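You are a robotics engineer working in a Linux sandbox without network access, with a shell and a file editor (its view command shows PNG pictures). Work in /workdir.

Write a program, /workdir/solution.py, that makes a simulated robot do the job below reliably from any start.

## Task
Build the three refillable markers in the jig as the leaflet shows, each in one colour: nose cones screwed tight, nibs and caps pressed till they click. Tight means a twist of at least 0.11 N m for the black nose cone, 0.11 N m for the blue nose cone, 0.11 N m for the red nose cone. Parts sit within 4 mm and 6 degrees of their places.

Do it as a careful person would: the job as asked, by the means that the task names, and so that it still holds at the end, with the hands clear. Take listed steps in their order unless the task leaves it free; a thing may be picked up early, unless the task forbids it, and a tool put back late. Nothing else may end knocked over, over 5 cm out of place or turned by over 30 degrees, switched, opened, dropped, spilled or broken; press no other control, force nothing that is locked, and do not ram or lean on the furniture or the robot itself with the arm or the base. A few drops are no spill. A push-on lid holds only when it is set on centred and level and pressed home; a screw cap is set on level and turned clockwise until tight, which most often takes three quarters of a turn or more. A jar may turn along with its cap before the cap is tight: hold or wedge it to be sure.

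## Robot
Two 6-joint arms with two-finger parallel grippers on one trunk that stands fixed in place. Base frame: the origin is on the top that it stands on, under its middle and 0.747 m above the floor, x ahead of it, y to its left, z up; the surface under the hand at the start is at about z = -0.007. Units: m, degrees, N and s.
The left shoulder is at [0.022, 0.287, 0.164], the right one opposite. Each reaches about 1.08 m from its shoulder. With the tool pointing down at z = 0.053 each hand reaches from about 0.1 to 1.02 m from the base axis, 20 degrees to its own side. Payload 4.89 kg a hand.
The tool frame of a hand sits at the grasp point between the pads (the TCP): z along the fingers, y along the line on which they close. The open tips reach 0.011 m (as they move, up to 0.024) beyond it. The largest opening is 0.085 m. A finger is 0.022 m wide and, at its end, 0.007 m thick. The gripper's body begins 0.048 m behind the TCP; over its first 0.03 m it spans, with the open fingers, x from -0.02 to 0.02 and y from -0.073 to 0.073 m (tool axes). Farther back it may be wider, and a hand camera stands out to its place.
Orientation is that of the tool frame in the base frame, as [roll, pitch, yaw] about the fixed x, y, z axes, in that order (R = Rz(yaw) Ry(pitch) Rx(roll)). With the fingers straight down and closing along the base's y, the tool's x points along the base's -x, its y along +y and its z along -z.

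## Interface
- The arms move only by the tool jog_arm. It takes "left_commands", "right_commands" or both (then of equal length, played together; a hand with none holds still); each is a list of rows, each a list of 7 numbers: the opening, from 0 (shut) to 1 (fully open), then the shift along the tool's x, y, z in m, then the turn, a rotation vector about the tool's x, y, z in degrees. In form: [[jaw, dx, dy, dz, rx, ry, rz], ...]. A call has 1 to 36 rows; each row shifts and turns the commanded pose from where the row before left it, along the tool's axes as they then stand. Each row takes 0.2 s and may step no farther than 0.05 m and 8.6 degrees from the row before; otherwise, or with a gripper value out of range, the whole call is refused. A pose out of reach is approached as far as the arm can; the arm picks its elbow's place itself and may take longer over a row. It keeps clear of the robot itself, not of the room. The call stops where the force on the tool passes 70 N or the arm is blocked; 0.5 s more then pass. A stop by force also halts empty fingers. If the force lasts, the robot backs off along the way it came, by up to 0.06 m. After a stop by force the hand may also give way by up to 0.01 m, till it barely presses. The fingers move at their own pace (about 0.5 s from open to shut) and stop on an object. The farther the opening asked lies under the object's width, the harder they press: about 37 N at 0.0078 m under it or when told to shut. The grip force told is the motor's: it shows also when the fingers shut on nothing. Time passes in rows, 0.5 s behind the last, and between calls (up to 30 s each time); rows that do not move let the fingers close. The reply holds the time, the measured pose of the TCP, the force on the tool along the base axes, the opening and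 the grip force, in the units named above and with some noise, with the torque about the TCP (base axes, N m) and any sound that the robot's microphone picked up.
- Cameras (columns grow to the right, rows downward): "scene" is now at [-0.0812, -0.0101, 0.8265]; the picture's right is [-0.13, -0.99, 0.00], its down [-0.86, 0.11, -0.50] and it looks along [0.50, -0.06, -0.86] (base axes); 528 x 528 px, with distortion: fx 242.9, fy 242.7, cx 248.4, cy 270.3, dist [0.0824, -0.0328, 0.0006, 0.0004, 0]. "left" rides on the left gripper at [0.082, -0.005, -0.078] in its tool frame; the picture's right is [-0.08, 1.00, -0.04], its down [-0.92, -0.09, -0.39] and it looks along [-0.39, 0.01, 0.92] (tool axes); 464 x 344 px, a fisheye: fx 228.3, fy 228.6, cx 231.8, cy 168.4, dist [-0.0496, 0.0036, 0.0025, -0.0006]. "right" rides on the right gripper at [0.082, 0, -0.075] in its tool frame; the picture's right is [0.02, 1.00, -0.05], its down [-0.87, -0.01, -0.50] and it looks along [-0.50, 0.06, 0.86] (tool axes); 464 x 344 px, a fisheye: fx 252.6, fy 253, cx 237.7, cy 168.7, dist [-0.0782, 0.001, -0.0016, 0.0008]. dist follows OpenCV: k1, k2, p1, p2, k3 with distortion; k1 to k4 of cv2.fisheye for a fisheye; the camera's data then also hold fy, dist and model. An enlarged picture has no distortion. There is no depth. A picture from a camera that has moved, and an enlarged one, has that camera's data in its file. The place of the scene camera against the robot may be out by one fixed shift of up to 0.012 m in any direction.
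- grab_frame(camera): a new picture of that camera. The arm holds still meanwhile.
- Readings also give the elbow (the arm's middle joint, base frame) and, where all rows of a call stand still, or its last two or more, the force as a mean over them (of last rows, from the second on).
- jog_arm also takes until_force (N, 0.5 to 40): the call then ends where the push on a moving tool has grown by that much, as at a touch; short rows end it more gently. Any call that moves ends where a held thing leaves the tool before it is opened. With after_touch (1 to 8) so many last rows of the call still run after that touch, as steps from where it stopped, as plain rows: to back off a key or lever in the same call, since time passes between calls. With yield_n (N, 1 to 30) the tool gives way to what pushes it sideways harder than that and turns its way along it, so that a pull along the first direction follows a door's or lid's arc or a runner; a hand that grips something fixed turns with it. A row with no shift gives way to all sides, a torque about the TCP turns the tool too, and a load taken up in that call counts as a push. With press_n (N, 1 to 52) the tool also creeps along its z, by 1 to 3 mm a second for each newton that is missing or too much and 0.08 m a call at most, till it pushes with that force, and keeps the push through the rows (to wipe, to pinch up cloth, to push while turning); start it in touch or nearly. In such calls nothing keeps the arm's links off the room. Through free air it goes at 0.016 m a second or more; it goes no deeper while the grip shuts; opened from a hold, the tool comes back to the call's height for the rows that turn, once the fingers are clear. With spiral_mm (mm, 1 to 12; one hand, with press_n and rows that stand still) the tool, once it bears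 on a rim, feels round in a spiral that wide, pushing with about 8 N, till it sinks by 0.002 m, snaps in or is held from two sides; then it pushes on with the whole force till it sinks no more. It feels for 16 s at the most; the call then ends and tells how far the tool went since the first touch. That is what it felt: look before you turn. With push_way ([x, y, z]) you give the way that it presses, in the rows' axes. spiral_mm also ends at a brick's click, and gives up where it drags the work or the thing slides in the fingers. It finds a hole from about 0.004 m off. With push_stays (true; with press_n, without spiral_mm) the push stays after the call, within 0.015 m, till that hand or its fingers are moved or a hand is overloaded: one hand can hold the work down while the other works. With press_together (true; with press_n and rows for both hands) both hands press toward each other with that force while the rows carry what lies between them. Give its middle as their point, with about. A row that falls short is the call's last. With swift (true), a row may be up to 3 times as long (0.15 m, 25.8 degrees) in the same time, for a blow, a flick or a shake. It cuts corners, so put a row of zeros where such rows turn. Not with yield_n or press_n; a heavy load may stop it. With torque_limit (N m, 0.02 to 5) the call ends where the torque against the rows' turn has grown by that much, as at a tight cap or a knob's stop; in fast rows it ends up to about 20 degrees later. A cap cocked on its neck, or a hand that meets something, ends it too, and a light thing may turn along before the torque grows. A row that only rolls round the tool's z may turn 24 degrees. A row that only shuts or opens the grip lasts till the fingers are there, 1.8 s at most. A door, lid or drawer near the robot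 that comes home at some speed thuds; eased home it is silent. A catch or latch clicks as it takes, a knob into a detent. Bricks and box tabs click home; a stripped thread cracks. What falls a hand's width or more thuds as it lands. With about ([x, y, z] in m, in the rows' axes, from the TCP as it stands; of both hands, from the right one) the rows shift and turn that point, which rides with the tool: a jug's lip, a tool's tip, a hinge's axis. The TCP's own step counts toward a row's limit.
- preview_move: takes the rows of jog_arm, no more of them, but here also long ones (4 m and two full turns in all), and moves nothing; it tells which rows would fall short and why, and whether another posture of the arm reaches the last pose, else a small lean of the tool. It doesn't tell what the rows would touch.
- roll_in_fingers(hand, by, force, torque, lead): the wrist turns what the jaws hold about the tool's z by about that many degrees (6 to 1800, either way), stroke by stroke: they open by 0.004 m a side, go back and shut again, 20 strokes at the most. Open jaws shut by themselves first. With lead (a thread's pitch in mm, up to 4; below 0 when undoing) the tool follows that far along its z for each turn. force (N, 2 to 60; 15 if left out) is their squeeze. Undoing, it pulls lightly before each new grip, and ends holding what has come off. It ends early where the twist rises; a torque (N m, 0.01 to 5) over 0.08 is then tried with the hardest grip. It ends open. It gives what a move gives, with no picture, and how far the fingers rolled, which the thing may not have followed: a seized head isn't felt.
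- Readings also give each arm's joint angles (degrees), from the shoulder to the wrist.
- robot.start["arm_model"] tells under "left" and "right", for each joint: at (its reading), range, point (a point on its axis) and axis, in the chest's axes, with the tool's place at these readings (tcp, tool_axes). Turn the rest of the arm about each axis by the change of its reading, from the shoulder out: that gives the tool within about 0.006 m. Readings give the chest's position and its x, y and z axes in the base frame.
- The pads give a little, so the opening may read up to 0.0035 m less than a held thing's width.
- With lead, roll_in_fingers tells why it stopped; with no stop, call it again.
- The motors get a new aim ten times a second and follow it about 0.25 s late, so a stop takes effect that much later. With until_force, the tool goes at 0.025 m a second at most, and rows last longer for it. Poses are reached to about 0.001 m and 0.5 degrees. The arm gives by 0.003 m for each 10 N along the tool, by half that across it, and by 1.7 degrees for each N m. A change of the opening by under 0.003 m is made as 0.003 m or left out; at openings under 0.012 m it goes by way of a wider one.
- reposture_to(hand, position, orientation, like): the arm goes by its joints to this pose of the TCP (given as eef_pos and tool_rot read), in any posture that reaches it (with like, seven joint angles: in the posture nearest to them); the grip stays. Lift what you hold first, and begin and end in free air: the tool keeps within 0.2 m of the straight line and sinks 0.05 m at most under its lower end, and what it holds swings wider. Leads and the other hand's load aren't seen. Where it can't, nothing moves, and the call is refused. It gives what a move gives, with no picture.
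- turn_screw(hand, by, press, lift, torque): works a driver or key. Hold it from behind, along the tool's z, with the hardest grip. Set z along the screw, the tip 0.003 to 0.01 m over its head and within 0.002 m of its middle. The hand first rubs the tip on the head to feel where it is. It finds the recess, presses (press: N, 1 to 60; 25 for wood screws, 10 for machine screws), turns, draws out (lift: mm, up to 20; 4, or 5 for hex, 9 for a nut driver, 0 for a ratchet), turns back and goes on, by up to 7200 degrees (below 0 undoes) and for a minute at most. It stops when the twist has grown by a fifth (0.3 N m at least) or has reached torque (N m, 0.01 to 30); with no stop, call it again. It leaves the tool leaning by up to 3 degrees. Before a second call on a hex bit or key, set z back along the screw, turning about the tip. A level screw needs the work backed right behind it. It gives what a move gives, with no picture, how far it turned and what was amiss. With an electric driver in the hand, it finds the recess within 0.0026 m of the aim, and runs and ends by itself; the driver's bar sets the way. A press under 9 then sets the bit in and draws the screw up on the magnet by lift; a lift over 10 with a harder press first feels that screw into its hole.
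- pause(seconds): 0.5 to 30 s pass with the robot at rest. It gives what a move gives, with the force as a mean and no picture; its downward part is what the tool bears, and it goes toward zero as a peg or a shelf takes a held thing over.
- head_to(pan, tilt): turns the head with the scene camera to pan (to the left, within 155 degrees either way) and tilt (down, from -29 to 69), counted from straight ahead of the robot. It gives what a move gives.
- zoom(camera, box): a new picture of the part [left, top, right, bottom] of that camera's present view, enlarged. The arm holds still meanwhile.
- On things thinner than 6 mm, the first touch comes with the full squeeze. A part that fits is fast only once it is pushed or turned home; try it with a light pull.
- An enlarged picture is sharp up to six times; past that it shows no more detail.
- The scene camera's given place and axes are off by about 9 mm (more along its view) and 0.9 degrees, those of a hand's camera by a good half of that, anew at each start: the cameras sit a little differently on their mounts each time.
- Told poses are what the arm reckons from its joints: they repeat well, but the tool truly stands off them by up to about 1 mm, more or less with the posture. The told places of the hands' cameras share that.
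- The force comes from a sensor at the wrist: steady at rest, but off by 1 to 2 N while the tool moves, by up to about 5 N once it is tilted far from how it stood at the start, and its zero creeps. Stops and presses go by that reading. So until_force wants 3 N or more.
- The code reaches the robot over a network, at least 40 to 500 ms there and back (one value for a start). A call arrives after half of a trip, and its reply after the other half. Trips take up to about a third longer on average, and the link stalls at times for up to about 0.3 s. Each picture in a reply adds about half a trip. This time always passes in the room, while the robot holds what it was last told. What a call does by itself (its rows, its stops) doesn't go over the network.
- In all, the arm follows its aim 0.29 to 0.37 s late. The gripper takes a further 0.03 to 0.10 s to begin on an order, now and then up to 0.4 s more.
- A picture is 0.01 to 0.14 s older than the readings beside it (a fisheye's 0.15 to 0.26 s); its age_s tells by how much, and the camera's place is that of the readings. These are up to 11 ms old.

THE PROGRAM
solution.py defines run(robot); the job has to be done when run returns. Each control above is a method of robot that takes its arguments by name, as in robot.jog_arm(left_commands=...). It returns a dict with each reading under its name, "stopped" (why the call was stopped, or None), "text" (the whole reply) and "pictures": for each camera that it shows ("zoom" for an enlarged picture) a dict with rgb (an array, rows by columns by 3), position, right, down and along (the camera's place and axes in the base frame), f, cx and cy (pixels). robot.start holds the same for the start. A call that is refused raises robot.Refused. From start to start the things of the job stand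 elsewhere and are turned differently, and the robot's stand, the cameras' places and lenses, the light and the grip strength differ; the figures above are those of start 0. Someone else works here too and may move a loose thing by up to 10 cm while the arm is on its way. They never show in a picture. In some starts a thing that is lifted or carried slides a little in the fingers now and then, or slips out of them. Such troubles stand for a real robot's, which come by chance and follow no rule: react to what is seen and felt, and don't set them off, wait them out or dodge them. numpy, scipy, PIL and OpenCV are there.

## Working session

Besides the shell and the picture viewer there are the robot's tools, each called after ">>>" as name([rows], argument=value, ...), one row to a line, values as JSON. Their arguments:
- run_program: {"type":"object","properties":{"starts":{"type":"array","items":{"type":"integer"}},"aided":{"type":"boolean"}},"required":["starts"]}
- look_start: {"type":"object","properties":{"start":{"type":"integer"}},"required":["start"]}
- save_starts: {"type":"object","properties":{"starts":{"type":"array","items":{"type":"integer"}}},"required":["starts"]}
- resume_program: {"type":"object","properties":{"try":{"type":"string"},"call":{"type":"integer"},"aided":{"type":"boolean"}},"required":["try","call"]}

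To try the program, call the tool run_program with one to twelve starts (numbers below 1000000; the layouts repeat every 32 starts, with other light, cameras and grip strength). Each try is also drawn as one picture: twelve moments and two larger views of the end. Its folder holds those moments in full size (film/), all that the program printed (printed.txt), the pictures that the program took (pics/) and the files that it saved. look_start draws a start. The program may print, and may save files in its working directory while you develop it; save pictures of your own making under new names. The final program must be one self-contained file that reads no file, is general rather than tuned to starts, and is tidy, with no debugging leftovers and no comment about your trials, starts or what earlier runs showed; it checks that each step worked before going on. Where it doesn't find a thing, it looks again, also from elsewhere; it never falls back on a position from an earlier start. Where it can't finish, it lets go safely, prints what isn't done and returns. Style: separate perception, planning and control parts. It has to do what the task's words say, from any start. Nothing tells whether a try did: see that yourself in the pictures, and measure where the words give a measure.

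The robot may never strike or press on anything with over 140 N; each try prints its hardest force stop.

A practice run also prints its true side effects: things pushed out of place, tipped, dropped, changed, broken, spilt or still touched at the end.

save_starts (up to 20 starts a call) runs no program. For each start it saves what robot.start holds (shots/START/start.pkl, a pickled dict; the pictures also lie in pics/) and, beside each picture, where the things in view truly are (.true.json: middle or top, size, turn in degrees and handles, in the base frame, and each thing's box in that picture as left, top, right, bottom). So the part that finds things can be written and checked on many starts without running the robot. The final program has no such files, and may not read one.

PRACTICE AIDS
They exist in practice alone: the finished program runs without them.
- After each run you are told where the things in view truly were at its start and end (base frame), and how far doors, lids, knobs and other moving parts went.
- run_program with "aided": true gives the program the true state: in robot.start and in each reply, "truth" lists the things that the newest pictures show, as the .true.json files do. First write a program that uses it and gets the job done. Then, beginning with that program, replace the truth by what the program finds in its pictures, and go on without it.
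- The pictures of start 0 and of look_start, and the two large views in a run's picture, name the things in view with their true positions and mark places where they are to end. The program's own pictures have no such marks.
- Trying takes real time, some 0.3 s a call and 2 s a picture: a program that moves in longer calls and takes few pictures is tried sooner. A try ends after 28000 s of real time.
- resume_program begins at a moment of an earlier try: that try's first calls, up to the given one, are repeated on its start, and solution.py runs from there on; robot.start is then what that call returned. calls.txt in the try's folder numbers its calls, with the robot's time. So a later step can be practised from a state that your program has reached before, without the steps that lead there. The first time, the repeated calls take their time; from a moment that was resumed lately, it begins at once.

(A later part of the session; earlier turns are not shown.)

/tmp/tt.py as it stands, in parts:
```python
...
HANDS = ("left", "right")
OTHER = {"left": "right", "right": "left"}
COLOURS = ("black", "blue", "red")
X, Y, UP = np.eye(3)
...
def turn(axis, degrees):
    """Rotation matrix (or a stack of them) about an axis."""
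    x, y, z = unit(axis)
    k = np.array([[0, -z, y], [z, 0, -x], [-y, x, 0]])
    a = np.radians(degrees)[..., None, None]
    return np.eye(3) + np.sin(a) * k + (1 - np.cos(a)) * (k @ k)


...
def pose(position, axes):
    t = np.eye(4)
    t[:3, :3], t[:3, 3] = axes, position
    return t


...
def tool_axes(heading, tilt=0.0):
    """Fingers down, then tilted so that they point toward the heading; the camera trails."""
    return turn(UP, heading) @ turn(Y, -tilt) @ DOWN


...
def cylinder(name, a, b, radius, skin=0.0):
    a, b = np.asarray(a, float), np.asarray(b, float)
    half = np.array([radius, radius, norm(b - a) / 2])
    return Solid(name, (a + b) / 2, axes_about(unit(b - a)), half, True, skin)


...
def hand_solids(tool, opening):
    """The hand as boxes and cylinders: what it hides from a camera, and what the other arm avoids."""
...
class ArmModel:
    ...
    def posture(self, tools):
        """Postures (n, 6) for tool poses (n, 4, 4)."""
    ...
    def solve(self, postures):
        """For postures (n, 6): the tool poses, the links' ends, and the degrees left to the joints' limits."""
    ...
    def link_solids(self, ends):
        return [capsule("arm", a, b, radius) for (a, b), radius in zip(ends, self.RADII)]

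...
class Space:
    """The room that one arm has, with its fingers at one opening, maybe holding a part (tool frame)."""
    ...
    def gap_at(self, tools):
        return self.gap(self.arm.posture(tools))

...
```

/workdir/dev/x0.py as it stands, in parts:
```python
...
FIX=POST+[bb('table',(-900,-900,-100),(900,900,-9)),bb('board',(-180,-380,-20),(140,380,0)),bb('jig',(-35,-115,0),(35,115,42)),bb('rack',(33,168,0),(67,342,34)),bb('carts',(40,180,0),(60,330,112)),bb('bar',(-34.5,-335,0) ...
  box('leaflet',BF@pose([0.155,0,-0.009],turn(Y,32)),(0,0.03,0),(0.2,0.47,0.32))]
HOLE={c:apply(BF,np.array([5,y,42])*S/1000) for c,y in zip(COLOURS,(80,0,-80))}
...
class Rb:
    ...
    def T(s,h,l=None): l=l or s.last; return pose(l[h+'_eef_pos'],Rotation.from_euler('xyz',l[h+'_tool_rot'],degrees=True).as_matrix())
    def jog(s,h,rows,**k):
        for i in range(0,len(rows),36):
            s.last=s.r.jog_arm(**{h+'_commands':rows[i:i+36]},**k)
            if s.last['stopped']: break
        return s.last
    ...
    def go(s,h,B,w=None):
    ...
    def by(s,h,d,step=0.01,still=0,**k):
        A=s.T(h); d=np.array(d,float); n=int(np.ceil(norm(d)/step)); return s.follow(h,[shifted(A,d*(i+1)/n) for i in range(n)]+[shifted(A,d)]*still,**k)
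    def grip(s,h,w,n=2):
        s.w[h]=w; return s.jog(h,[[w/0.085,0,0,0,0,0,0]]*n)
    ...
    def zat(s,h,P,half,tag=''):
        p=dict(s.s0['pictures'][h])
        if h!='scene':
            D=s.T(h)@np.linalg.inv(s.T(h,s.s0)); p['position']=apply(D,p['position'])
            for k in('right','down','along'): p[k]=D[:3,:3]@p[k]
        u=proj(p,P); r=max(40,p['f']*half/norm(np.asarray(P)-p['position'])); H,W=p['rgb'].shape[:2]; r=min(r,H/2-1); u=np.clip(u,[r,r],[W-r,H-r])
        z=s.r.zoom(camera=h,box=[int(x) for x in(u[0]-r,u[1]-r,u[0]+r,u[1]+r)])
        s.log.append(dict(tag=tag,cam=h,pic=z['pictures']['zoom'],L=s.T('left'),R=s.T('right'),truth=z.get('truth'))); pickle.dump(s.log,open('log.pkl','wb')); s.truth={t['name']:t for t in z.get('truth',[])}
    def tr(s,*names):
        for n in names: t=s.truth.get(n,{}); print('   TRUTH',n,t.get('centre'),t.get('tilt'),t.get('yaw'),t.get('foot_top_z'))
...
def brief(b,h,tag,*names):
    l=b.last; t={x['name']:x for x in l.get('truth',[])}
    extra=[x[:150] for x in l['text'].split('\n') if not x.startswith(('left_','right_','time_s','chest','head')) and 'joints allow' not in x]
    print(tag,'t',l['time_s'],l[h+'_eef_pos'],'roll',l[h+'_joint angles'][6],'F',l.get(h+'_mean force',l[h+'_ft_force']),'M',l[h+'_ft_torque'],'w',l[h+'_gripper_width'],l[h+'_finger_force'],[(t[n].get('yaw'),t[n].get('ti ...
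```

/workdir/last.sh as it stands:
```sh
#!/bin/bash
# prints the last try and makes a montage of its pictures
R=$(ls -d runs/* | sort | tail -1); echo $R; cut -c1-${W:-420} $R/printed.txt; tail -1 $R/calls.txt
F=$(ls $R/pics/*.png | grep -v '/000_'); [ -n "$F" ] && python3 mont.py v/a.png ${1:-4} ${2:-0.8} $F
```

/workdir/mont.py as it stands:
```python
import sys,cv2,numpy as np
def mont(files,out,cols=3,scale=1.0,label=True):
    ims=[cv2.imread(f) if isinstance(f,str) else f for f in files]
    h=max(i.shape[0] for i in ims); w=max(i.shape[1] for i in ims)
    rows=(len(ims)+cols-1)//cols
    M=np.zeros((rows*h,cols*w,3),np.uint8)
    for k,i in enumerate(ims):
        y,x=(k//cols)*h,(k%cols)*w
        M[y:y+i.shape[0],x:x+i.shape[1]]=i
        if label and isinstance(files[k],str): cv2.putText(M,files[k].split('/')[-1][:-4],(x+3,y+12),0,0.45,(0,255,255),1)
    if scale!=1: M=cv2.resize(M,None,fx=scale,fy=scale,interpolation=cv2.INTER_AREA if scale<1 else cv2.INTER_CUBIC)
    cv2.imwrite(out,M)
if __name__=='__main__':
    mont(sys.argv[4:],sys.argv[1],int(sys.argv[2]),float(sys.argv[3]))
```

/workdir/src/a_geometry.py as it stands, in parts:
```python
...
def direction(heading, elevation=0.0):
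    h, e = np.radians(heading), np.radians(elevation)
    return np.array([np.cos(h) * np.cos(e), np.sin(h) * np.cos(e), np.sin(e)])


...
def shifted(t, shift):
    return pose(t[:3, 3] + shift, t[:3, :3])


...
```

```bash
cd /workdir && cat > /tmp/t.py <<'EOF'
class Fake: start=pickle.load(open('/workdir/shots/0/start.pkl','rb'))
b=Rb(Fake); FIX=[s for s in FIX if s.name!='carts']
for col in COLOURS:
  H=HOLE[col]*[1,1,0]; oth=[cylinder('m',HOLE[c]*[1,1,0],HOLE[c]*[1,1,0]+UP*0.14,0.015) for c in COLOURS if c!=col]
  for h in HANDS:
    o=OTHER[h]; q=b.arm[o].posture(pose(H+UP*0.147,tool_axes(0)))[0]; sol=[]
    for roll in range(-160,161,20):
        q[5]=roll; T,e,sl=b.arm[o].solve(q); sol.append(hand_solids(T[0],0.03))
    links=b.arm[o].link_solids(e[0])
    for tilt,flip,z in [(45,0,0.062),(50,0,0.062),(55,0,0.062),(60,0,0.064),(65,0,0.07),(70,180,0.06),(75,180,0.06),(80,180,0.06)]:
        hs=np.arange(-180,180,10); Ts=[]
        for x in hs:
            R=tool_axes(x,tilt)@turn(UP,flip); Ts.append(pose(H+UP*z+R[:,2]*(0.006-0.024),R))
        g1=Space(b.arm[h],FIX+oth,0.04).gap_at(Ts); g3=Space(b.arm[h],links,0.04).gap_at(Ts); g2=np.array([Space(b.arm[h],s,0.026).gap_at(Ts) for s in sol]); g4=g2.min(0); g2=np.max([g2[i:i+4].min(0) for i in range(len(g2)-3)],0)
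        print(col,h,tilt,flip,' '.join(f'{x}:{a*1000:.0f}/{c*1000:.0f}({e*1000:.0f})/{d*1000:.0f}' for x,a,c,d,e in zip(hs,g1,g2,g3,g4) if a>0.002 and c>0.0 and d>0))
EOF
cat src/a_geometry.py src/c_planning.py dev/x0.py /tmp/t.py > /tmp/tt.py; python3 /tmp/tt.py
```

```text
black left 45 0 -170:10/0(-22)/19 -150:10/0(-22)/41 -130:10/0(-22)/42 -110:10/0(-22)/42 -90:10/0(-22)/42 -70:10/0(-22)/42 -50:10/0(-22)/42 -30:10/0(-22)/42 -10:10/0(-22)/42
black left 50 0 -180:9/8(-12)/31 -170:9/9(-13)/37 -160:9/8(-12)/42 -150:9/9(-13)/42 -140:9/8(-12)/42 -130:9/9(-13)/42 -120:9/8(-12)/42 -110:9/9(-13)/42 -100:9/8(-12)/42 -90:9/9(-13)/42 -80:9/8(-12)/42 -70:9/9(-13)/39 -60:9/8(-12)/38 -50:9/9(-13)/42 -40:9/8(-12)/42 -30:9/9(-13)/42 -20:9/8(-12)/42 -10:9/9(-13)/42 0:9/8(-12)/42 10:9/9(-13)/37 20:9/5(-12)/32
black left 55 0 -180:4/16(-2)/42 -160:3/16(-2)/42 -150:9/16(-2)/42 -140:9/16(-2)/42 -130:9/16(-2)/42 -120:9/16(-2)/42 -80:5/16(-2)/40 -70:9/16(-2)/31 -60:9/16(-2)/33 -50:9/16(-2)/39 -40:9/16(-2)/42 -30:9/16(-2)/42 -20:9/16(-2)/42 -10:9/16(-2)/42 0:9/16(-2)/38 10:9/16(-2)/28
black left 60 0 -140:6/19(8)/42 -130:11/19(8)/42 -120:10/19(8)/42 -50:11/16(8)/16 -40:11/19(8)/27 -30:11/19(8)/42 -20:11/19(8)/42 -10:11/19(8)/39 0:11/19(8)/31
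black left 65 0 -130:10/19(16)/42 -120:6/19(16)/42 -60:7/7(7)/7 -40:11/13(13)/13 -30:11/19(16)/40 -20:11/19(16)/33 -10:11/19(16)/30
black left 70 180 -120:7/23(-2)/42 -110:3/23(-2)/42 -100:3/23(-2)/42 -90:3/23(-2)/42 -80:7/23(-2)/39
black left 75 180 -80:4/32(11)/37
black left 80 180 
black right 45 0 -170:10/1(-22)/10 10:10/1(-22)/42
black right 50 0 -180:9/7(-12)/36 -170:9/9(-12)/30 -160:9/7(-12)/26 -10:9/9(-12)/34 0:9/7(-12)/41 10:9/9(-12)/42 20:9/7(-12)/42
black right 55 0 -180:4/16(-2)/42 20:9/16(-2)/42 30:3/16(-2)/42
black right 60 0 20:8/19(8)/42 30:5/19(8)/42 170:3/19(8)/42
black right 65 0 30:7/19(16)/42
black right 70 180 
black right 75 180 
black right 80 180 
blue left 45 0 -170:10/0(-22)/27
blue left 50 0 -180:9/8(-12)/35 -170:9/9(-13)/42 -160:9/8(-12)/42 0:9/8(-12)/41 10:9/9(-13)/35 20:9/5(-12)/31
blue left 55 0 -180:9/16(-2)/42 -170:9/16(-2)/42 -160:3/16(-2)/42 -150:3/16(-2)/42
blue left 60 0 -180:3/19(8)/42 170:3/19(8)/42
blue left 65 0 
blue left 70 180 
blue left 75 180 
blue left 80 180 
blue right 45 0 -170:10/1(-22)/5 10:10/1(-22)/42
blue right 50 0 -180:9/7(-12)/31 -170:9/9(-12)/27 0:9/7(-12)/42 10:9/9(-12)/42 20:9/7(-12)/42
blue right 55 0 -180:9/16(-2)/42 0:9/16(-2)/40 10:9/16(-2)/42 20:9/16(-2)/42 30:3/16(-2)/42
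blue right 60 0 -180:11/19(8)/42 0:11/19(8)/33 10:11/19(8)/40 20:11/19(8)/42 30:5/19(8)/42 170:3/19(8)/42
blue right 65 0 10:11/19(16)/31 20:11/19(16)/35 30:7/19(16)/42 170:5/19(16)/42
blue right 70 180 -180:7/22(-2)/42 170:7/24(-2)/42
blue right 75 180 -180:7/32(11)/27 170:7/33(11)/42
blue right 80 180 -180:7/40(22)/11 170:6/40(22)/33
red left 45 0 -180:10/1(-22)/23 -160:9/1(-22)/42 160:10/1(-22)/7
red left 50 0 -180:9/9(-12)/40 -170:9/7(-12)/42 -160:9/9(-12)/42 0:9/9(-12)/40 10:9/7(-12)/34 20:9/4(-21)/31 160:9/9(-12)/28 170:9/7(-12)/33
red left 55 0 -180:9/16(-2)/42 -170:9/16(-2)/42 -160:9/16(-2)/42 -150:3/16(-2)/42 160:9/16(-2)/42 170:9/16(-2)/42
red left 60 0 -160:5/19(8)/42 170:11/19(8)/42
red left 65 0 170:12/19(16)/42
red left 70 180 150:7/21(-2)/42 160:7/23(-2)/42 170:7/22(-2)/42
red left 75 180 160:7/28(11)/42
red left 80 180 160:5/31(6)/42
red right 45 0 -180:10/1(-22)/5 0:7/1(-22)/42 20:10/1(-22)/40 80:10/1(-22)/42 100:10/1(-22)/42 120:10/1(-22)/42 140:10/1(-22)/38 160:10/1(-22)/17
red right 50 0 -180:9/9(-12)/26 0:9/9(-12)/42 10:9/7(-12)/42 20:9/9(-12)/37 80:9/9(-12)/35 90:9/7(-12)/42 100:9/9(-12)/42 110:9/7(-12)/42 120:9/9(-12)/42 130:9/7(-12)/42 140:9/9(-12)/42 150:9/7(-12)/42 160:9/9(-12)/36 170:9/7(-12)/30
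red right 55 0 0:9/16(-2)/42 10:9/16(-2)/42 20:9/16(-2)/30 80:9/16(-2)/23 90:9/16(-2)/42 100:9/16(-2)/42 110:9/16(-2)/42 120:9/16(-2)/42 130:9/16(-2)/42 140:9/16(-2)/42 150:9/16(-2)/42 160:9/16(-2)/42 170:9/16(-2)/42
red right 60 0 -10:3/19(8)/29 0:11/19(8)/35 10:11/19(8)/37 20:11/12(8)/12 90:3/19(8)/42 100:4/19(8)/42 110:11/19(8)/42 120:11/19(8)/42 130:11/19(8)/42 140:11/19(8)/42 150:11/19(8)/42 160:11/19(8)/42 170:11/19(8)/42
red right 65 0 0:11/19(16)/25 10:11/19(16)/26 110:11/19(16)/42 120:11/19(16)/42 130:11/19(16)/42 140:11/19(16)/42 150:11/19(16)/42 160:11/19(16)/42
red right 70 180 -180:7/24(-2)/24 -170:7/22(-2)/12 -160:7/24(-2)/7 90:7/22(-2)/42 100:7/24(-2)/42 110:7/22(-2)/42 120:7/24(-2)/42 130:7/22(-2)/42 140:7/24(-2)/42 150:7/22(-2)/42 160:7/24(-2)/42 170:7/22(-2)/41
red right 75 180 -180:7/33(11)/2 90:7/31(11)/42 100:7/33(11)/42 110:7/31(11)/42 120:7/33(11)/42 130:7/31(11)/42 140:7/33(11)/42 150:7/31(11)/42 160:7/33(11)/42 170:7/31(11)/21
red right 80 180 110:7/40(22)/42 120:7/40(22)/42 130:7/40(22)/42 140:7/40(22)/42 150:7/40(22)/42 160:7/40(22)/26 170:7/40(22)/3
```

```bash
cd /workdir && cat > dev/e12.py <<'EOF'
def run(robot):
    b=Rb(robot); H=np.array([0.3715,-0.112,0]); h='right'; N=('red nose cone','red barrel')
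    b.zat('left',H+UP*0.11,0.04)
    b.by(h,UP*0.012); brief(b,h,'unload',*N); b.grip(h,0.032)
    b.go(h,pose(H+UP*0.1468,tool_axes(-175+180+60-180+180)))
    R=tool_axes(-175,55); G=pose(H+UP*0.062+R[:,2]*(0.006-0.024),R)
    sp=b.space
    def space(hh):
        s=sp(hh); s.solids=[x for x in s.solids]
        for x in s.solids:
            if x.name in('hand','finger','camera'): x.skin-=0.015
        return s
    b.space=space
    print(b.space('left').gap_at([G,shifted(G,-direction(-175)*0.04)]))
    b.go('left',shifted(G,-direction(-175)*0.035),0.045); b.by('left',direction(-175)*0.035,step=0.005,until_force=5); brief(b,'left','at',*N)
    b.grip('left',0); brief(b,'left','hold',*N); b.grip(h,0); brief(b,h,'grip',*N)
    b.zat('left',H+UP*0.09,0.06); b.zat('scene',H+UP*0.11,0.2);  b.zat('right',H+UP*0.11,0.05)
    for i in range(40):
        b.jog(h,[[0,0,0,0,0,0,1.5]]*2+[[0]*7]*2); brief(b,h,i,*N); print('     left M',b.last['left_ft_torque'],b.last['left_ft_force'])
        if abs(b.last[h+'_ft_torque'][2])>0.9 or b.last['stopped']: break
    b.zat('right',H+UP*0.11,0.04); b.tr(*N)
EOF
cat src/a_geometry.py src/c_planning.py dev/x0.py dev/e12.py > solution.py; tail -2 runs/016*/calls.txt
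```

```text
218 493.6 s jog_arm
219 493.9 s zoom
```

>>> resume_program(try="runs/016_start0", call=218, aided=true)

```text
start 0: the program crashed; ended at 506 s after 5 calls; force stops 0; side effects: the hand isn't clear of rm core red; picture: runs/017_start0/film.png
truly, at the start (base frame, m): black barrel middle [0.204, 0.18, 0.021], turned 101.0 degrees; black ink cartridge middle [0.361, 0.148, 0.057], turned -127.0 degrees; blue barrel middle [0.192, 0.24, 0.021], turned 101.0 degrees; blue ink cartridge middle [0.349, 0.209, 0.057], turned 94.0 degrees; red barrel middle [0.216, 0.119, 0.021], turned 101.0 degrees; red ink cartridge middle [0.337, 0.269, 0.057], turned -143.0 degrees; black nose cone middle [0.238, -0.262, 0.016], turned -108.0 degrees; black felt nib middle [0.431, 0.001, 0.006], turned 74.0 degrees; black broad cap middle [0.467, -0.322, 0.015], turned 8.0 degrees; blue nose cone middle [0.317, -0.244, 0.016], turned 50.0 degrees; blue felt nib middle [0.368, -0.418, -0.002], turned 21.0 degrees; blue broad cap middle [0.33, -0.308, 0.015], turned -4.0 degrees; red nose cone middle [0.414, -0.236, 0.016], turned -148.0 degrees; red felt nib middle [0.568, -0.339, -0.002], turned -17.0 degrees; red broad cap middle [0.508, -0.166, 0.015], turned 46.0 degrees; refillable marker leaflet middle [0.552, 0.256, 0.126], turned -80.0 degrees
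truly, at the end (base frame, m): black barrel middle [0.205, 0.18, 0.021], turned 101.0 degrees; black ink cartridge middle [0.362, 0.148, 0.057], turned -127.0 degrees; blue barrel middle [0.193, 0.241, 0.021], turned 101.0 degrees; blue ink cartridge middle [0.35, 0.209, 0.057], turned 94.0 degrees; red barrel middle [0.371, -0.112, 0.057], turned 39.0 degrees; black nose cone middle [0.242, -0.262, 0.015], turned -18.0 degrees; black felt nib middle [0.432, 0.001, 0.006], turned -13.0 degrees; black broad cap middle [0.468, -0.319, 0.015], turned 82.0 degrees; blue nose cone middle [0.316, -0.242, 0.016], turned 139.0 degrees; blue broad cap middle [0.331, -0.306, 0.015], turned 70.0 degrees; red nose cone middle [0.371, -0.112, 0.114], turned -159.0 degrees; red felt nib middle [0.568, -0.339, -0.002], turned -17.0 degrees; red broad cap middle [0.507, -0.163, 0.015], turned 128.0 degrees; marker jig middle [0.351, -0.038, 0.022], turned -79.0 degrees; marker parts board middle [0.332, -0.042, 0.014], turned -79.0 degrees; refillable marker leaflet middle [0.552, 0.256, 0.126], turned -80.0 degrees
unload t 495.5 [0.371, -0.1119, 0.1447] roll 160.0 F [1.3, 0.3, 0.2] M [0.06, -0.22, -0.01] w 0.0201 36.7 [(-159.0, 0, [0.095, 0.133]), (39.0, 0, [0.009, 0.105])] []
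[ 0.0026 -0.0165]
Traceback (most recent call last):
  File "solution.py", line 596, in run
    b.go('left',shifted(G,-direction(-175)*0.035),0.045); b.by('left',direction(-175)*0.035,step=0.005,until_force=5); brief(b,'left','at',*N)
    ~~~~^^^^^^^^^^^^^^^^^^^^^^^^^^^^^^^^^^^^^^^^^^^^^^^^
  File "solution.py", line 533, in go
    if r is None: raise Exception(f'no route {sp.gap_at([s.T(h),B])} {sp.arm.posture(B)}')
                  ^^^^^^^^^^^^^^^^^^^^^^^^^^^^^^^^^^^^^^^^^^^^^^^^^^^^^^^^^^^^^^^^^^^^^^^^
Exception: no route [ 0.042 -0.013] [[   0.4211   -0.1077    0.0723   48.6764  -29.6983 -156.4616]]
```

```bash
cd /workdir && W=300 ./last.sh 4 0.8 | grep -v "left M" | sed 's/\[0.009, 0.10.\]//; s/w 0.0201//' | head -50
```

```text
runs/017_start0
unload t 495.5 [0.371, -0.1119, 0.1447] roll 160.0 F [1.3, 0.3, 0.2] M [0.06, -0.22, -0.01]  36.7 [(-159.0, 0, [0.095, 0.133]), (39.0, 0, )] []
[ 0.0026 -0.0165]
Traceback (most recent call last):
  File "solution.py", line 596, in run
    b.go('left',shifted(G,-direction(-175)*0.035),0.045); b.by('left',direction(-175)*0.035,step=0.005,until_force=5); brief(b,'left','at',*N)
    ~~~~^^^^^^^^^^^^^^^^^^^^^^^^^^^^^^^^^^^^^^^^^^^^^^^^
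  File "solution.py", line 533, in go
    if r is None: raise Exception(f'no route {sp.gap_at([s.T(h),B])} {sp.arm.posture(B)}')
                  ^^^^^^^^^^^^^^^^^^^^^^^^^^^^^^^^^^^^^^^^^^^^^^^^^^^^^^^^^^^^^^^^^^^^^^^^
Exception: no route [ 0.042 -0.013] [[   0.4211   -0.1077    0.0723   48.6764  -29.6983 -156.4616]]
223 505.8 s jog_arm
```

```bash
cd /workdir && python3 - <<'EOF'
p='dev/e12.py'; s=open(p).read()
s=s.replace("b.go(h,pose(H+UP*0.1468,tool_axes(-175+180+60-180+180)))","b.go(h,pose(H+UP*0.2268,tool_axes(40)))")
s=s.replace("shifted(G,-direction(-175)*0.035),0.045); b.by('left',direction(-175)*0.035","shifted(G,-R[:,2]*0.035),0.045); b.by('left',R[:,2]*0.035")
s=s.replace("b.grip(h,0); brief(b,h,'grip',*N)","b.by(h,-UP*0.08,still=2); b.grip(h,0); brief(b,h,'grip',*N)")
s=s.replace("range(40)","range(26)")
open(p,'w').write(s)
EOF
cat src/a_geometry.py src/c_planning.py dev/x0.py dev/e12.py > solution.py
```

```text
(no output)
```

>>> resume_program(try="runs/016_start0", call=218, aided=true)

```text
start 0: the program ran to its end; ended at 576 s after 42 calls; force stops 0; side effects: rm barrel red is still touched; rm nose red is still touched; picture: runs/018_start0/film.png
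truly, at the start (base frame, m): black barrel middle [0.204, 0.18, 0.021], turned 101.0 degrees; black ink cartridge middle [0.361, 0.148, 0.057], turned -127.0 degrees; blue barrel middle [0.192, 0.24, 0.021], turned 101.0 degrees; blue ink cartridge middle [0.349, 0.209, 0.057], turned 94.0 degrees; red barrel middle [0.216, 0.119, 0.021], turned 101.0 degrees; red ink cartridge middle [0.337, 0.269, 0.057], turned -143.0 degrees; black nose cone middle [0.238, -0.262, 0.016], turned -108.0 degrees; black felt nib middle [0.431, 0.001, 0.006], turned 74.0 degrees; black broad cap middle [0.467, -0.322, 0.015], turned 8.0 degrees; blue nose cone middle [0.317, -0.244, 0.016], turned 50.0 degrees; blue felt nib middle [0.368, -0.418, -0.002], turned 21.0 degrees; blue broad cap middle [0.33, -0.308, 0.015], turned -4.0 degrees; red nose cone middle [0.414, -0.236, 0.016], turned -148.0 degrees; red felt nib middle [0.568, -0.339, -0.002], turned -17.0 degrees; red broad cap middle [0.508, -0.166, 0.015], turned 46.0 degrees; refillable marker leaflet middle [0.552, 0.256, 0.126], turned -80.0 degrees
truly, at the end (base frame, m): black barrel middle [0.205, 0.18, 0.021], turned 101.0 degrees; black ink cartridge middle [0.362, 0.148, 0.057], turned -127.0 degrees; blue barrel middle [0.193, 0.241, 0.021], turned 101.0 degrees; blue ink cartridge middle [0.35, 0.209, 0.057], turned 94.0 degrees; red barrel middle [0.371, -0.111, 0.057], turned 30.0 degrees; black nose cone middle [0.242, -0.262, 0.015], turned -18.0 degrees; black felt nib middle [0.432, 0.001, 0.006], turned -13.0 degrees; black broad cap middle [0.468, -0.319, 0.015], turned 82.0 degrees; blue nose cone middle [0.316, -0.242, 0.016], turned 139.0 degrees; blue felt nib middle [0.368, -0.418, -0.002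], turned 21.0 degrees; blue broad cap middle [0.331, -0.305, 0.015], turned 70.0 degrees; red nose cone middle [0.371, -0.112, 0.114], turned -169.0 degrees; red broad cap middle [0.507, -0.162, 0.015], turned 128.0 degrees; marker jig middle [0.351, -0.038, 0.022], turned -79.0 degrees; marker parts board middle [0.332, -0.042, 0.014], turned -79.0 degrees; refillable marker leaflet middle [0.579, 0.235, 0.126], turned -79.0 degrees
2, -0.1122, 0.1468] roll 40.2 F [-0.37, -0.37, 0.34] M [0.03, -0.08, 0.31] w 0.0201 36.7 [(-168.0, 0, [0.095, 0.133]), (30.0, 0, [0.009, 0.105])] ['hardest press of base, trunk or arm so far: 50 N']
     left M [-0.15, 0.21, -0.19] [2.0, 0.2, 0.7]
18 t 562.4 [0.3711, -0.1123, 0.1468] roll 43.2 F [-0.19, -0.51, 0.17] M [0.02, -0.03, 0.26] w 0.0201 36.7 [(-168.0, 0, [0.095, 0.133]), (30.0, 0, [0.009, 0.105])] ['hardest press of base, trunk or arm so far: 50 N']
     left M [-0.14, 0.22, -0.15] [1.8, 0.2, 0.4]
19 t 564.2 [0.3712, -0.1121, 0.1467] roll 46.4 F [-0.2, -0.69, 0.42] M [0.04, -0.03, 0.23] w 0.0201 36.6 [(-168.0, 0, [0.095, 0.133]), (30.0, 0, [0.009, 0.105])] ['hardest press of base, trunk or arm so far: 50 N']
     left M [-0.18, 0.22, -0.11] [1.8, 0.6, 0.4]
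20 t 566.0 [0.3711, -0.1122, 0.1467] roll 49.4 F [-0.38, -0.46, 0.17] M [0.04, -0.06, 0.19] w 0.0201 36.5 [(-168.0, 0, [0.095, 0.133]), (30.0, 0, [0.009, 0.105])] ['hardest press of base, trunk or arm so far: 50 N']
     left M [-0.14, 0.23, -0.08] [1.9, 0.6, 0.5]
21 t 567.8 [0.3711, -0.1123, 0.1467] roll 52.6 F [-0.51, -0.3, 0.06] M [-0.01, -0.07, 0.15] w 0.0197 37.2 [(-168.0, 0, [0.095, 0.133]), (30.0, 0, [0.009, 0.105])] ['hardest press of base, trunk or arm so far: 50 N']
     left M [-0.13, 0.25, -0.05] [1.9, 0.5, 0.4]
22 t 569.6 [0.371, -0.1123, 0.1467] roll 55.5 F [-0.51, -0.29, 0.35] M [-0.01, -0.07, 0.11] w 0.0197 37.1 [(-168.0, 0, [0.095, 0.133]), (30.0, 0, [0.009, 0.105])] ['hardest press of base, trunk or arm so far: 50 N']
     left M [-0.13, 0.25, 0.02] [1.7, 0.7, 0.3]
23 t 571.4 [0.3709, -0.1123, 0.1467] roll 58.4 F [-0.34, -0.22, 0.16] M [-0.02, -0.05, 0.17] w 0.0197 36.4 [(-168.0, 0, [0.095, 0.133]), (30.0, 0, [0.009, 0.105])] ['hardest press of base, trunk or arm so far: 50 N']
     left M [-0.12, 0.2, -0.08] [1.7, 0.5, 0.7]
24 t 573.2 [0.3709, -0.1121, 0.1467] roll 61.2 F [-0.18, -0.56, 0.24] M [0.04, -0.02, 0.27] w 0.019 37.0 [(-168.0, 0, [0.095, 0.133]), (30.0, 0, [0.009, 0.105])] ['hardest press of base, trunk or arm so far: 50 N']
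     left M [-0.16, 0.21, -0.13] [1.8, 0.6, 0.5]
25 t 575.0 [0.3708, -0.1121, 0.1467] roll 63.9 F [-0.37, -0.22, 0.53] M [0.02, -0.06, 0.33] w 0.0197 37.4 [(-169.0, 0, [0.095, 0.133]), (30.0, 0, [0.009, 0.105])] ['hardest press of base, trunk or arm so far: 50 N']
     left M [-0.14, 0.23, -0.21] [2.2, 0.3, 0.6]
   TRUTH red nose cone [0.371, -0.112, 0.114] 0 -169.0 [0.095, 0.133]
   TRUTH red barrel [0.371, -0.111, 0.057] 0 30.0 [0.009, 0.105]
```

```bash
cd /workdir && W=300 ./last.sh 4 0.8 | grep -v "left M" | sed 's/\[0.009, 0.10.\]//; s/w 0.0201//' | head -24
```

```text
runs/018_start0
unload t 495.5 [0.3711, -0.1119, 0.1447] roll 160.0 F [1.3, 0.4, -0.1] M [0.05, -0.21, -0.01]  36.7 [(-159.0, 0, [0.095, 0.133]), (39.0, 0, )] []
[ 0.0132 -0.0165]
at t 520.1 [0.3853, -0.11, 0.069] roll -155.0 F [1.4, 1.5, 0.3] M [-0.05, 0.14, 0.14] w 0.0452 0.1 [(-168.0, 0, [0.095, 0.133]), (30.0, 0, )] ['the left forearm leant on something, up to 58 N', 'hardest press of base, trunk or arm so far: 50 N']
hold t 521.8 [0.3854, -0.1101, 0.0691] roll -155.0 F [1.8, 0.43, 0.48] M [-0.07, 0.19, 0.09] w 0.0245 36.8 [(-168.0, 0, [0.095, 0.133]), (30.0, 0, )] ['hardest press of base, trunk or arm so far: 50 N']
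grip t 526.4 [0.3712, -0.112, 0.1469] roll -13.2 F [-0.01, -0.03, 0.35] M [0.0, -0.03, 0.0]  36.4 [(-168.0, 0, [0.095, 0.133]), (30.0, 0, )] ['hardest press of base, trunk or arm so far: 50 N']
0 t 529.7 [0.3712, -0.1119, 0.1469] roll -10.5 F [-0.05, -0.45, 0.36] M [0.06, -0.07, 0.19]  36.7 [(-168.0, 0, [0.095, 0.133]), (30.0, 0, )] ['hardest press of base, trunk or arm so far: 50 N']
1 t 531.5 [0.3712, -0.1119, 0.1469] roll -7.4 F [0.1, -0.61, 0.06] M [0.07, -0.02, 0.16] w 0.0197 36.7 [(-168.0, 0, [0.095, 0.133]), (30.0, 0, )] ['hardest press of base, trunk or arm so far: 50 N']
2 t 533.3 [0.3712, -0.1119, 0.1469] roll -4.4 F [0.21, -0.73, 0.2] M [0.08, 0.01, 0.12] w 0.0197 37.5 [(-168.0, 0, [0.095, 0.133]), (30.0, 0, )] ['hardest press of base, trunk or arm so far: 50 N']
3 t 535.1 [0.3712, -0.1119, 0.1469] roll -1.6 F [0.24, -0.41, 0.29] M [0.03, 0.01, 0.19] w 0.0197 36.6 [(-168.0, 0, [0.095, 0.133]), (30.0, 0, )] ['hardest press of base, trunk or arm so far: 50 N']
4 t 537.0 [0.3713, -0.1119, 0.1469] roll 1.3 F [0.09, -0.43, 0.18] M [0.07, -0.05, 0.29] w 0.019 36.3 [(-168.0, 0, [0.095, 0.133]), (30.0, 0, )] ['hardest press of base, trunk or arm so far: 50 N']
5 t 538.8 [0.3713, -0.1119, 0.1469] roll 4.2 F [0.1, -0.9, 0.03] M [0.1, -0.03, 0.37] w 0.0197 36.8 [(-168.0, 0, [0.095, 0.133]), (30.0, 0, )] ['hardest press of base, trunk or arm so far: 50 N']
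6 t 540.6 [0.3713, -0.1119, 0.1469] roll 7.1 F [-0.03, -0.42, -0.05] M [0.02, -0.05, 0.35] w 0.0197 37.0 [(-168.0, 0, [0.095, 0.133]), (30.0, 0, )] ['hardest press of base, trunk or arm so far: 50 N']
7 t 542.4 [0.3713, -0.1119, 0.1469] roll 10.3 F [-0.03, -0.63, 0.08] M [0.06, -0.03, 0.31]  37.1 [(-168.0, 0, [0.095, 0.133]), (30.0, 0, )] ['hardest press of base, trunk or arm so far: 50 N']
8 t 544.2 [0.3713, -0.1119, 0.1469] roll 13.3 F [0.2, -0.54, 0.24] M [0.02, 0.0, 0.27]  36.6 [(-168.0, 0, [0.095, 0.133]), (30.0, 0, )] ['hardest press of base, trunk or arm so far: 50 N']
9 t 546.0 [0.3713, -0.112, 0.1469] roll 16.2 F [0.32, -0.6, 0.29] M [0.03, 0.04, 0.24]  37.0 [(-168.0, 0, [0.095, 0.133]), (30.0, 0, )] ['hardest press of base, trunk or arm so far: 50 N']
10 t 547.8 [0.3713, -0.112, 0.1468] roll 19.2 F [0.11, -0.47, 0.2] M [0.04, 0.02, 0.2]  36.5 [(-168.0, 0, [0.095, 0.133]), (30.0, 0, )] ['hardest press of base, trunk or arm so far: 50 N']
11 t 549.6 [0.3713, -0.1121, 0.1468] roll 22.4 F [0.02, 0.06, 0.4] M [-0.06, -0.02, 0.16] w 0.0197 36.5 [(-168.0, 0, [0.095, 0.133]), (30.0, 0, )] ['hardest press of base, trunk or arm so far: 50 N']
12 t 551.5 [0.3714, -0.1121, 0.1468] roll 25.3 F [-0.27, -0.42, 0.25] M [0.02, -0.04, 0.11] w 0.0197 36.7 [(-168.0, 0, [0.095, 0.133]), (30.0, 0, )] ['hardest press of base, trunk or arm so far: 50 N']
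13 t 553.3 [0.3713, -0.1122, 0.1468] roll 28.4 F [-0.18, -0.44, 0.34] M [0.04, -0.04, 0.2] w 0.019 36.7 [(-168.0, 0, [0.095, 0.133]), (30.0, 0, )] ['hardest press of base, trunk or arm so far: 50 N']
14 t 555.1 [0.3713, -0.1122, 0.1468] roll 31.3 F [-0.24, -0.42, 0.2] M [0.0, -0.01, 0.27] w 0.019 36.7 [(-168.0, 0, [0.095, 0.133]), (30.0, 0, )] ['hardest press of base, trunk or arm so far: 50 N']
15 t 556.9 [0.3713, -0.1122, 0.1468] roll 33.9 F [0.26, -0.61, 0.45] M [0.02, 0.05, 0.35] w 0.0197 36.4 [(-169.0, 0, [0.095, 0.133]), (30.0, 0, )] ['hardest press of base, trunk or arm so far: 50 N']
16 t 558.7 [0.3712, -0.1122, 0.1468] roll 37.0 F [-0.35, -0.62, 0.16] M [0.05, -0.06, 0.35] w 0.0197 36.8 [(-169.0, 0, [0.095, 0.133]), (30.0, 0, )] ['hardest press of base, trunk or arm so far: 50 N']
17 t 560.5 [0.3712, -0.1122, 0.1468] roll 40.2 F [-0.37, -0.37, 0.34] M [0.03, -0.08, 0.31]  36.7 [(-168.0, 0, [0.095, 0.133]), (30.0, 0, )] ['hardest press of base, trunk or arm so far: 50 N']
```

```bash
cd /workdir && python3 - <<'EOF'
p='dev/e12.py'; s=open(p).read()
s=s.replace("tool_axes(40)","tool_axes(185+40)").replace("tool_axes(-175,55)","tool_axes(5,50)").replace("[0.3715,-0.112,0]","[0.3706,-0.1128,0]")
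s=s.replace("; print('     left M',b.last['left_ft_torque'],b.last['left_ft_force'])","").replace("range(26)","range(28)")
open(p,'w').write(s)
EOF
cat src/a_geometry.py src/c_planning.py dev/x0.py dev/e12.py > solution.py
```

```text
(no output)
```

>>> resume_program(try="runs/015_start0", call=178, aided=true)

```text
start 0: the program ran to its end; ended at 475 s after 41 calls; force stops 0; side effects: rm jig was pushed out of place; rm nose red is still touched; picture: runs/019_start0/film.png
truly, at the start (base frame, m): black barrel middle [0.204, 0.18, 0.021], turned 101.0 degrees; black ink cartridge middle [0.361, 0.148, 0.057], turned -127.0 degrees; blue barrel middle [0.192, 0.24, 0.021], turned 101.0 degrees; blue ink cartridge middle [0.349, 0.209, 0.057], turned 94.0 degrees; red barrel middle [0.216, 0.119, 0.021], turned 101.0 degrees; red ink cartridge middle [0.337, 0.269, 0.057], turned -143.0 degrees; black nose cone middle [0.238, -0.262, 0.016], turned -108.0 degrees; black felt nib middle [0.431, 0.001, 0.006], turned 74.0 degrees; black broad cap middle [0.467, -0.322, 0.015], turned 8.0 degrees; blue nose cone middle [0.317, -0.244, 0.016], turned 50.0 degrees; blue felt nib middle [0.368, -0.418, -0.002], turned 21.0 degrees; blue broad cap middle [0.33, -0.308, 0.015], turned -4.0 degrees; red nose cone middle [0.414, -0.236, 0.016], turned -148.0 degrees; red felt nib middle [0.568, -0.339, -0.002], turned -17.0 degrees; red broad cap middle [0.508, -0.166, 0.015], turned 46.0 degrees; refillable marker leaflet middle [0.552, 0.256, 0.126], turned -80.0 degrees
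truly, at the end (base frame, m): black barrel middle [0.204, 0.18, 0.021], turned 101.0 degrees; black ink cartridge middle [0.361, 0.148, 0.057], turned -127.0 degrees; blue barrel middle [0.192, 0.24, 0.021], turned 101.0 degrees; blue ink cartridge middle [0.349, 0.209, 0.057], turned 94.0 degrees; red barrel middle [0.39, -0.15, 0.057], turned -101.0 degrees; black nose cone middle [0.242, -0.263, 0.016], turned -19.0 degrees; black felt nib middle [0.413, 0.008, 0.006], turned -19.0 degrees; black broad cap middle [0.468, -0.32, 0.015], turned 82.0 degrees; blue nose cone middle [0.315, -0.243, 0.016], turned 139.0 degrees; blue felt nib middle [0.368, -0.418, -0.002], turned 21.0 degrees; blue broad cap middle [0.331, -0.306, 0.015], turned 70.0 degrees; red nose cone middle [0.39, -0.154, 0.115], turned 126.0 degrees; red felt nib middle [0.568, -0.339, -0.002], turned -17.0 degrees; red broad cap middle [0.506, -0.163, 0.015], turned 128.0 degrees; marker jig middle [0.425, -0.08, 0.022], turned -121.0 degrees; marker parts board middle [0.331, -0.043, 0.014], turned -79.0 degrees
5, 0.13, 0.03] w 0.0201 36.6 [(143.0, 4, [0.095, 0.136]), (-57.0, 4, [0.009, 0.106])] []
13 t 452.0 [0.376, -0.1246, 0.1477] roll 175.2 F [-12.8, 28.78, 2.07] M [0.52, 0.15, 0.03] w 0.0201 36.5 [(143.0, 5, [0.095, 0.136]), (-57.0, 4, [0.01, 0.106])] []
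14 t 453.8 [0.377, -0.1263, 0.1479] roll 175.3 F [-13.36, 30.6, 2.66] M [0.57, 0.26, 0.01] w 0.0201 36.9 [(142.0, 5, [0.095, 0.136]), (-57.0, 5, [0.01, 0.107])] []
15 t 455.6 [0.3775, -0.1276, 0.1477] roll 175.4 F [-13.21, 33.22, 1.99] M [0.79, 0.22, 0.02] w 0.0201 36.8 [(142.0, 6, [0.095, 0.137]), (-58.0, 5, [0.01, 0.107])] []
16 t 457.5 [0.3779, -0.1294, 0.1481] roll 175.3 F [-14.15, 35.21, 2.3] M [0.8, 0.28, -0.02] w 0.0201 36.7 [(141.0, 7, [0.095, 0.137]), (-58.0, 6, [0.01, 0.108])] []
17 t 459.3 [0.3785, -0.1308, 0.1482] roll 175.3 F [-14.65, 36.98, 4.28] M [0.85, 0.17, -0.05] w 0.0201 36.5 [(141.0, 7, [0.095, 0.137]), (-59.0, 7, [0.01, 0.108])] []
18 t 461.2 [0.3794, -0.1329, 0.1486] roll 175.2 F [-15.68, 37.86, 5.51] M [0.97, 0.25, -0.04] w 0.0201 36.5 [(140.0, 8, [0.095, 0.138]), (-61.0, 8, [0.01, 0.109])] []
19 t 463.0 [0.3805, -0.1349, 0.1489] roll 175.2 F [-14.89, 38.53, 4.76] M [0.95, 0.26, -0.04] w 0.0201 36.5 [(139.0, 9, [0.095, 0.139]), (-63.0, 9, [0.011, 0.109])] []
20 t 464.8 [0.3816, -0.1369, 0.1493] roll 175.3 F [-13.16, 38.12, 4.62] M [1.01, 0.24, -0.06] w 0.0201 36.7 [(138.0, 11, [0.095, 0.139]), (-65.0, 10, [0.011, 0.11])] []
21 t 466.6 [0.3836, -0.1399, 0.1497] roll 174.8 F [-10.0, 36.28, 6.47] M [1.1, 0.19, -0.07] w 0.0204 37.4 [(137.0, 13, [0.094, 0.14]), (-71.0, 12, [0.012, 0.111])] []
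22 t 468.4 [0.3839, -0.1414, 0.1499] roll 175.0 F [-10.01, 37.77, 5.46] M [1.06, 0.16, -0.07] w 0.0204 36.4 [(136.0, 13, [0.094, 0.14]), (-72.0, 13, [0.012, 0.111])] []
23 t 470.2 [0.3849, -0.1434, 0.1499] roll 175.0 F [-10.07, 39.12, 5.96] M [1.01, 0.19, -0.07] w 0.0204 36.9 [(135.0, 15, [0.094, 0.141]), (-73.0, 14, [0.012, 0.111])] []
24 t 472.0 [0.3855, -0.1455, 0.1503] roll 175.1 F [-10.69, 39.7, 6.69] M [1.01, 0.17, -0.09] w 0.0204 36.5 [(134.0, 16, [0.094, 0.141]), (-76.0, 16, [0.013, 0.112])] []
25 t 474.6 [0.3906, -0.1567, 0.1482] roll 176.0 F [-4.0, 24.99, 7.46] M [-0.23, -0.06, -0.03] w 0.0197 36.7 [(126.0, 4, [0.095, 0.135]), (-101.0, 3, [0.009, 0.106])] ['stopped in row 4 (left hand): the held thing left the tool; the commanded pose is now the measured one']
   TRUTH red nose cone [0.39, -0.154, 0.115] 4 126.0 [0.095, 0.135]
   TRUTH red barrel [0.39, -0.15, 0.057] 3 -101.0 [0.009, 0.106]
```

```bash
cd /workdir && W=300 ./last.sh 4 0.8 | sed 's/\[0.009, 0.10.\]//; s/w 0.0201//' | head -20
```

```text
runs/019_start0
unload t 403.6 [0.3708, -0.113, 0.1449] roll 159.9 F [0.5, 0.5, 2.6] M [0.15, -0.02, -0.01]  36.4 [(160.0, 0, [0.095, 0.134]), (-57.0, 0, )] []
[0.0167 0.0036]
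at t 418.2 [0.3578, -0.114, 0.0737] roll 59.8 F [-0.2, 0.1, 0.8] M [-0.03, 0.05, -0.02] w 0.0452 0.0 [(160.0, 0, [0.095, 0.134]), (-57.0, 0, )] []
hold t 420.5 [0.3576, -0.1138, 0.0737] roll 59.8 F [-0.37, 0.12, 1.01] M [0.0, 0.05, 0.02] w 0.0241 36.6 [(161.0, 1, [0.095, 0.134]), (-56.0, 1, )] []
grip t 425.1 [0.3709, -0.1134, 0.1469] roll 161.9 F [0.67, -0.85, 0.48] M [-0.08, -0.04, 0.02]  36.2 [(161.0, 0, [0.095, 0.134]), (-56.0, 0, )] []
0 t 428.5 [0.371, -0.1136, 0.1469] roll 164.8 F [0.58, -0.3, -0.13] M [-0.04, 0.01, 0.03]  36.8 [(158.0, 0, [0.095, 0.134]), (-56.0, 0, )] []
1 t 430.3 [0.3711, -0.1136, 0.1469] roll 167.6 F [-0.04, -0.2, 0.22] M [0.03, -0.05, 0.02]  36.7 [(155.0, 0, [0.095, 0.134]), (-56.0, 0, )] []
2 t 432.1 [0.3711, -0.1136, 0.1469] roll 170.5 F [0.06, -0.59, 0.04] M [0.06, -0.01, 0.03]  36.7 [(152.0, 0, [0.095, 0.134]), (-56.0, 0, )] []
3 t 433.9 [0.3711, -0.1136, 0.1469] roll 173.7 F [-0.3, -0.01, 0.26] M [0.0, -0.07, 0.03]  36.8 [(149.0, 0, [0.095, 0.134]), (-56.0, 0, )] []
4 t 435.7 [0.3711, -0.1136, 0.1469] roll 175.4 F [0.39, 0.06, 0.1] M [-0.02, 0.01, 0.02]  36.3 [(148.0, 0, [0.095, 0.134]), (-56.0, 0, )] []
5 t 437.5 [0.3714, -0.115, 0.1468] roll 175.3 F [-2.47, 4.71, 0.39] M [0.06, 0.05, 0.03]  36.9 [(147.0, 1, [0.095, 0.134]), (-56.0, 1, )] []
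6 t 439.4 [0.372, -0.1161, 0.147] roll 175.2 F [-3.76, 7.95, 0.26] M [0.25, 0.18, 0.01]  36.5 [(147.0, 2, [0.095, 0.134]), (-56.0, 1, )] []
7 t 441.1 [0.3729, -0.1171, 0.1471] roll 175.4 F [-5.19, 10.56, 0.5] M [0.27, 0.16, 0.02]  36.9 [(146.0, 2, [0.095, 0.135]), (-56.0, 2, )] []
8 t 443.0 [0.3732, -0.1182, 0.1472] roll 175.3 F [-7.15, 14.87, 0.06] M [0.32, 0.17, 0.01]  36.8 [(145.0, 3, [0.095, 0.135]), (-57.0, 3, )] []
9 t 444.8 [0.3739, -0.1193, 0.1471] roll 175.4 F [-9.54, 17.49, 0.37] M [0.18, 0.17, 0.01]  36.4 [(145.0, 3, [0.095, 0.135]), (-57.0, 3, )] []
10 t 446.6 [0.3745, -0.1208, 0.1471] roll 175.5 F [-10.05, 21.14, -0.12] M [0.33, 0.1, 0.0]  36.6 [(144.0, 3, [0.095, 0.135]), (-57.0, 3, )] []
11 t 448.4 [0.375, -0.122, 0.1473] roll 175.4 F [-11.46, 23.04, 0.07] M [0.27, 0.19, 0.02]  36.7 [(144.0, 4, [0.095, 0.135]), (-57.0, 3, )] []
12 t 450.2 [0.3755, -0.1235, 0.1478] roll 175.4 F [-11.92, 26.27, 2.35] M [0.45, 0.13, 0.03]  36.6 [(143.0, 4, [0.095, 0.136]), (-57.0, 4, )] []
13 t 452.0 [0.376, -0.1246, 0.1477] roll 175.2 F [-12.8, 28.78, 2.07] M [0.52, 0.15, 0.03]  36.5 [(143.0, 5, [0.095, 0.136]), (-57.0, 4, [0.01, 0.106])] []
```

```bash
cd /workdir && python3 - <<'EOF'
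p='dev/e12.py'; s=open(p).read()
s=s.replace("tool_axes(185+40)","tool_axes(185+65)")
i=s.index("    b.zat('left',H+UP*0.09")
s=s[:i]+'''    b.zat('left',H+UP*0.09,0.06);  b.zat('right',H+UP*0.11,0.05)
    for st in range(4):
        for i in range(10):
            b.jog(h,[[0,0,0,0,0,0,1.5]]*2+[[0]*7]*2); brief(b,h,i,*N)
            if abs(b.last[h+'_ft_torque'][2])>0.3 or b.last['stopped']: return
        b.grip(h,0.03); b.jog(h,[[0.03/0.085,0,0,0,0,0,-10]]*3); b.grip(h,0)
'''
open(p,'w').write(s)
EOF
cat src/a_geometry.py src/c_planning.py dev/x0.py dev/e12.py > solution.py
```

```text
(no output)
```

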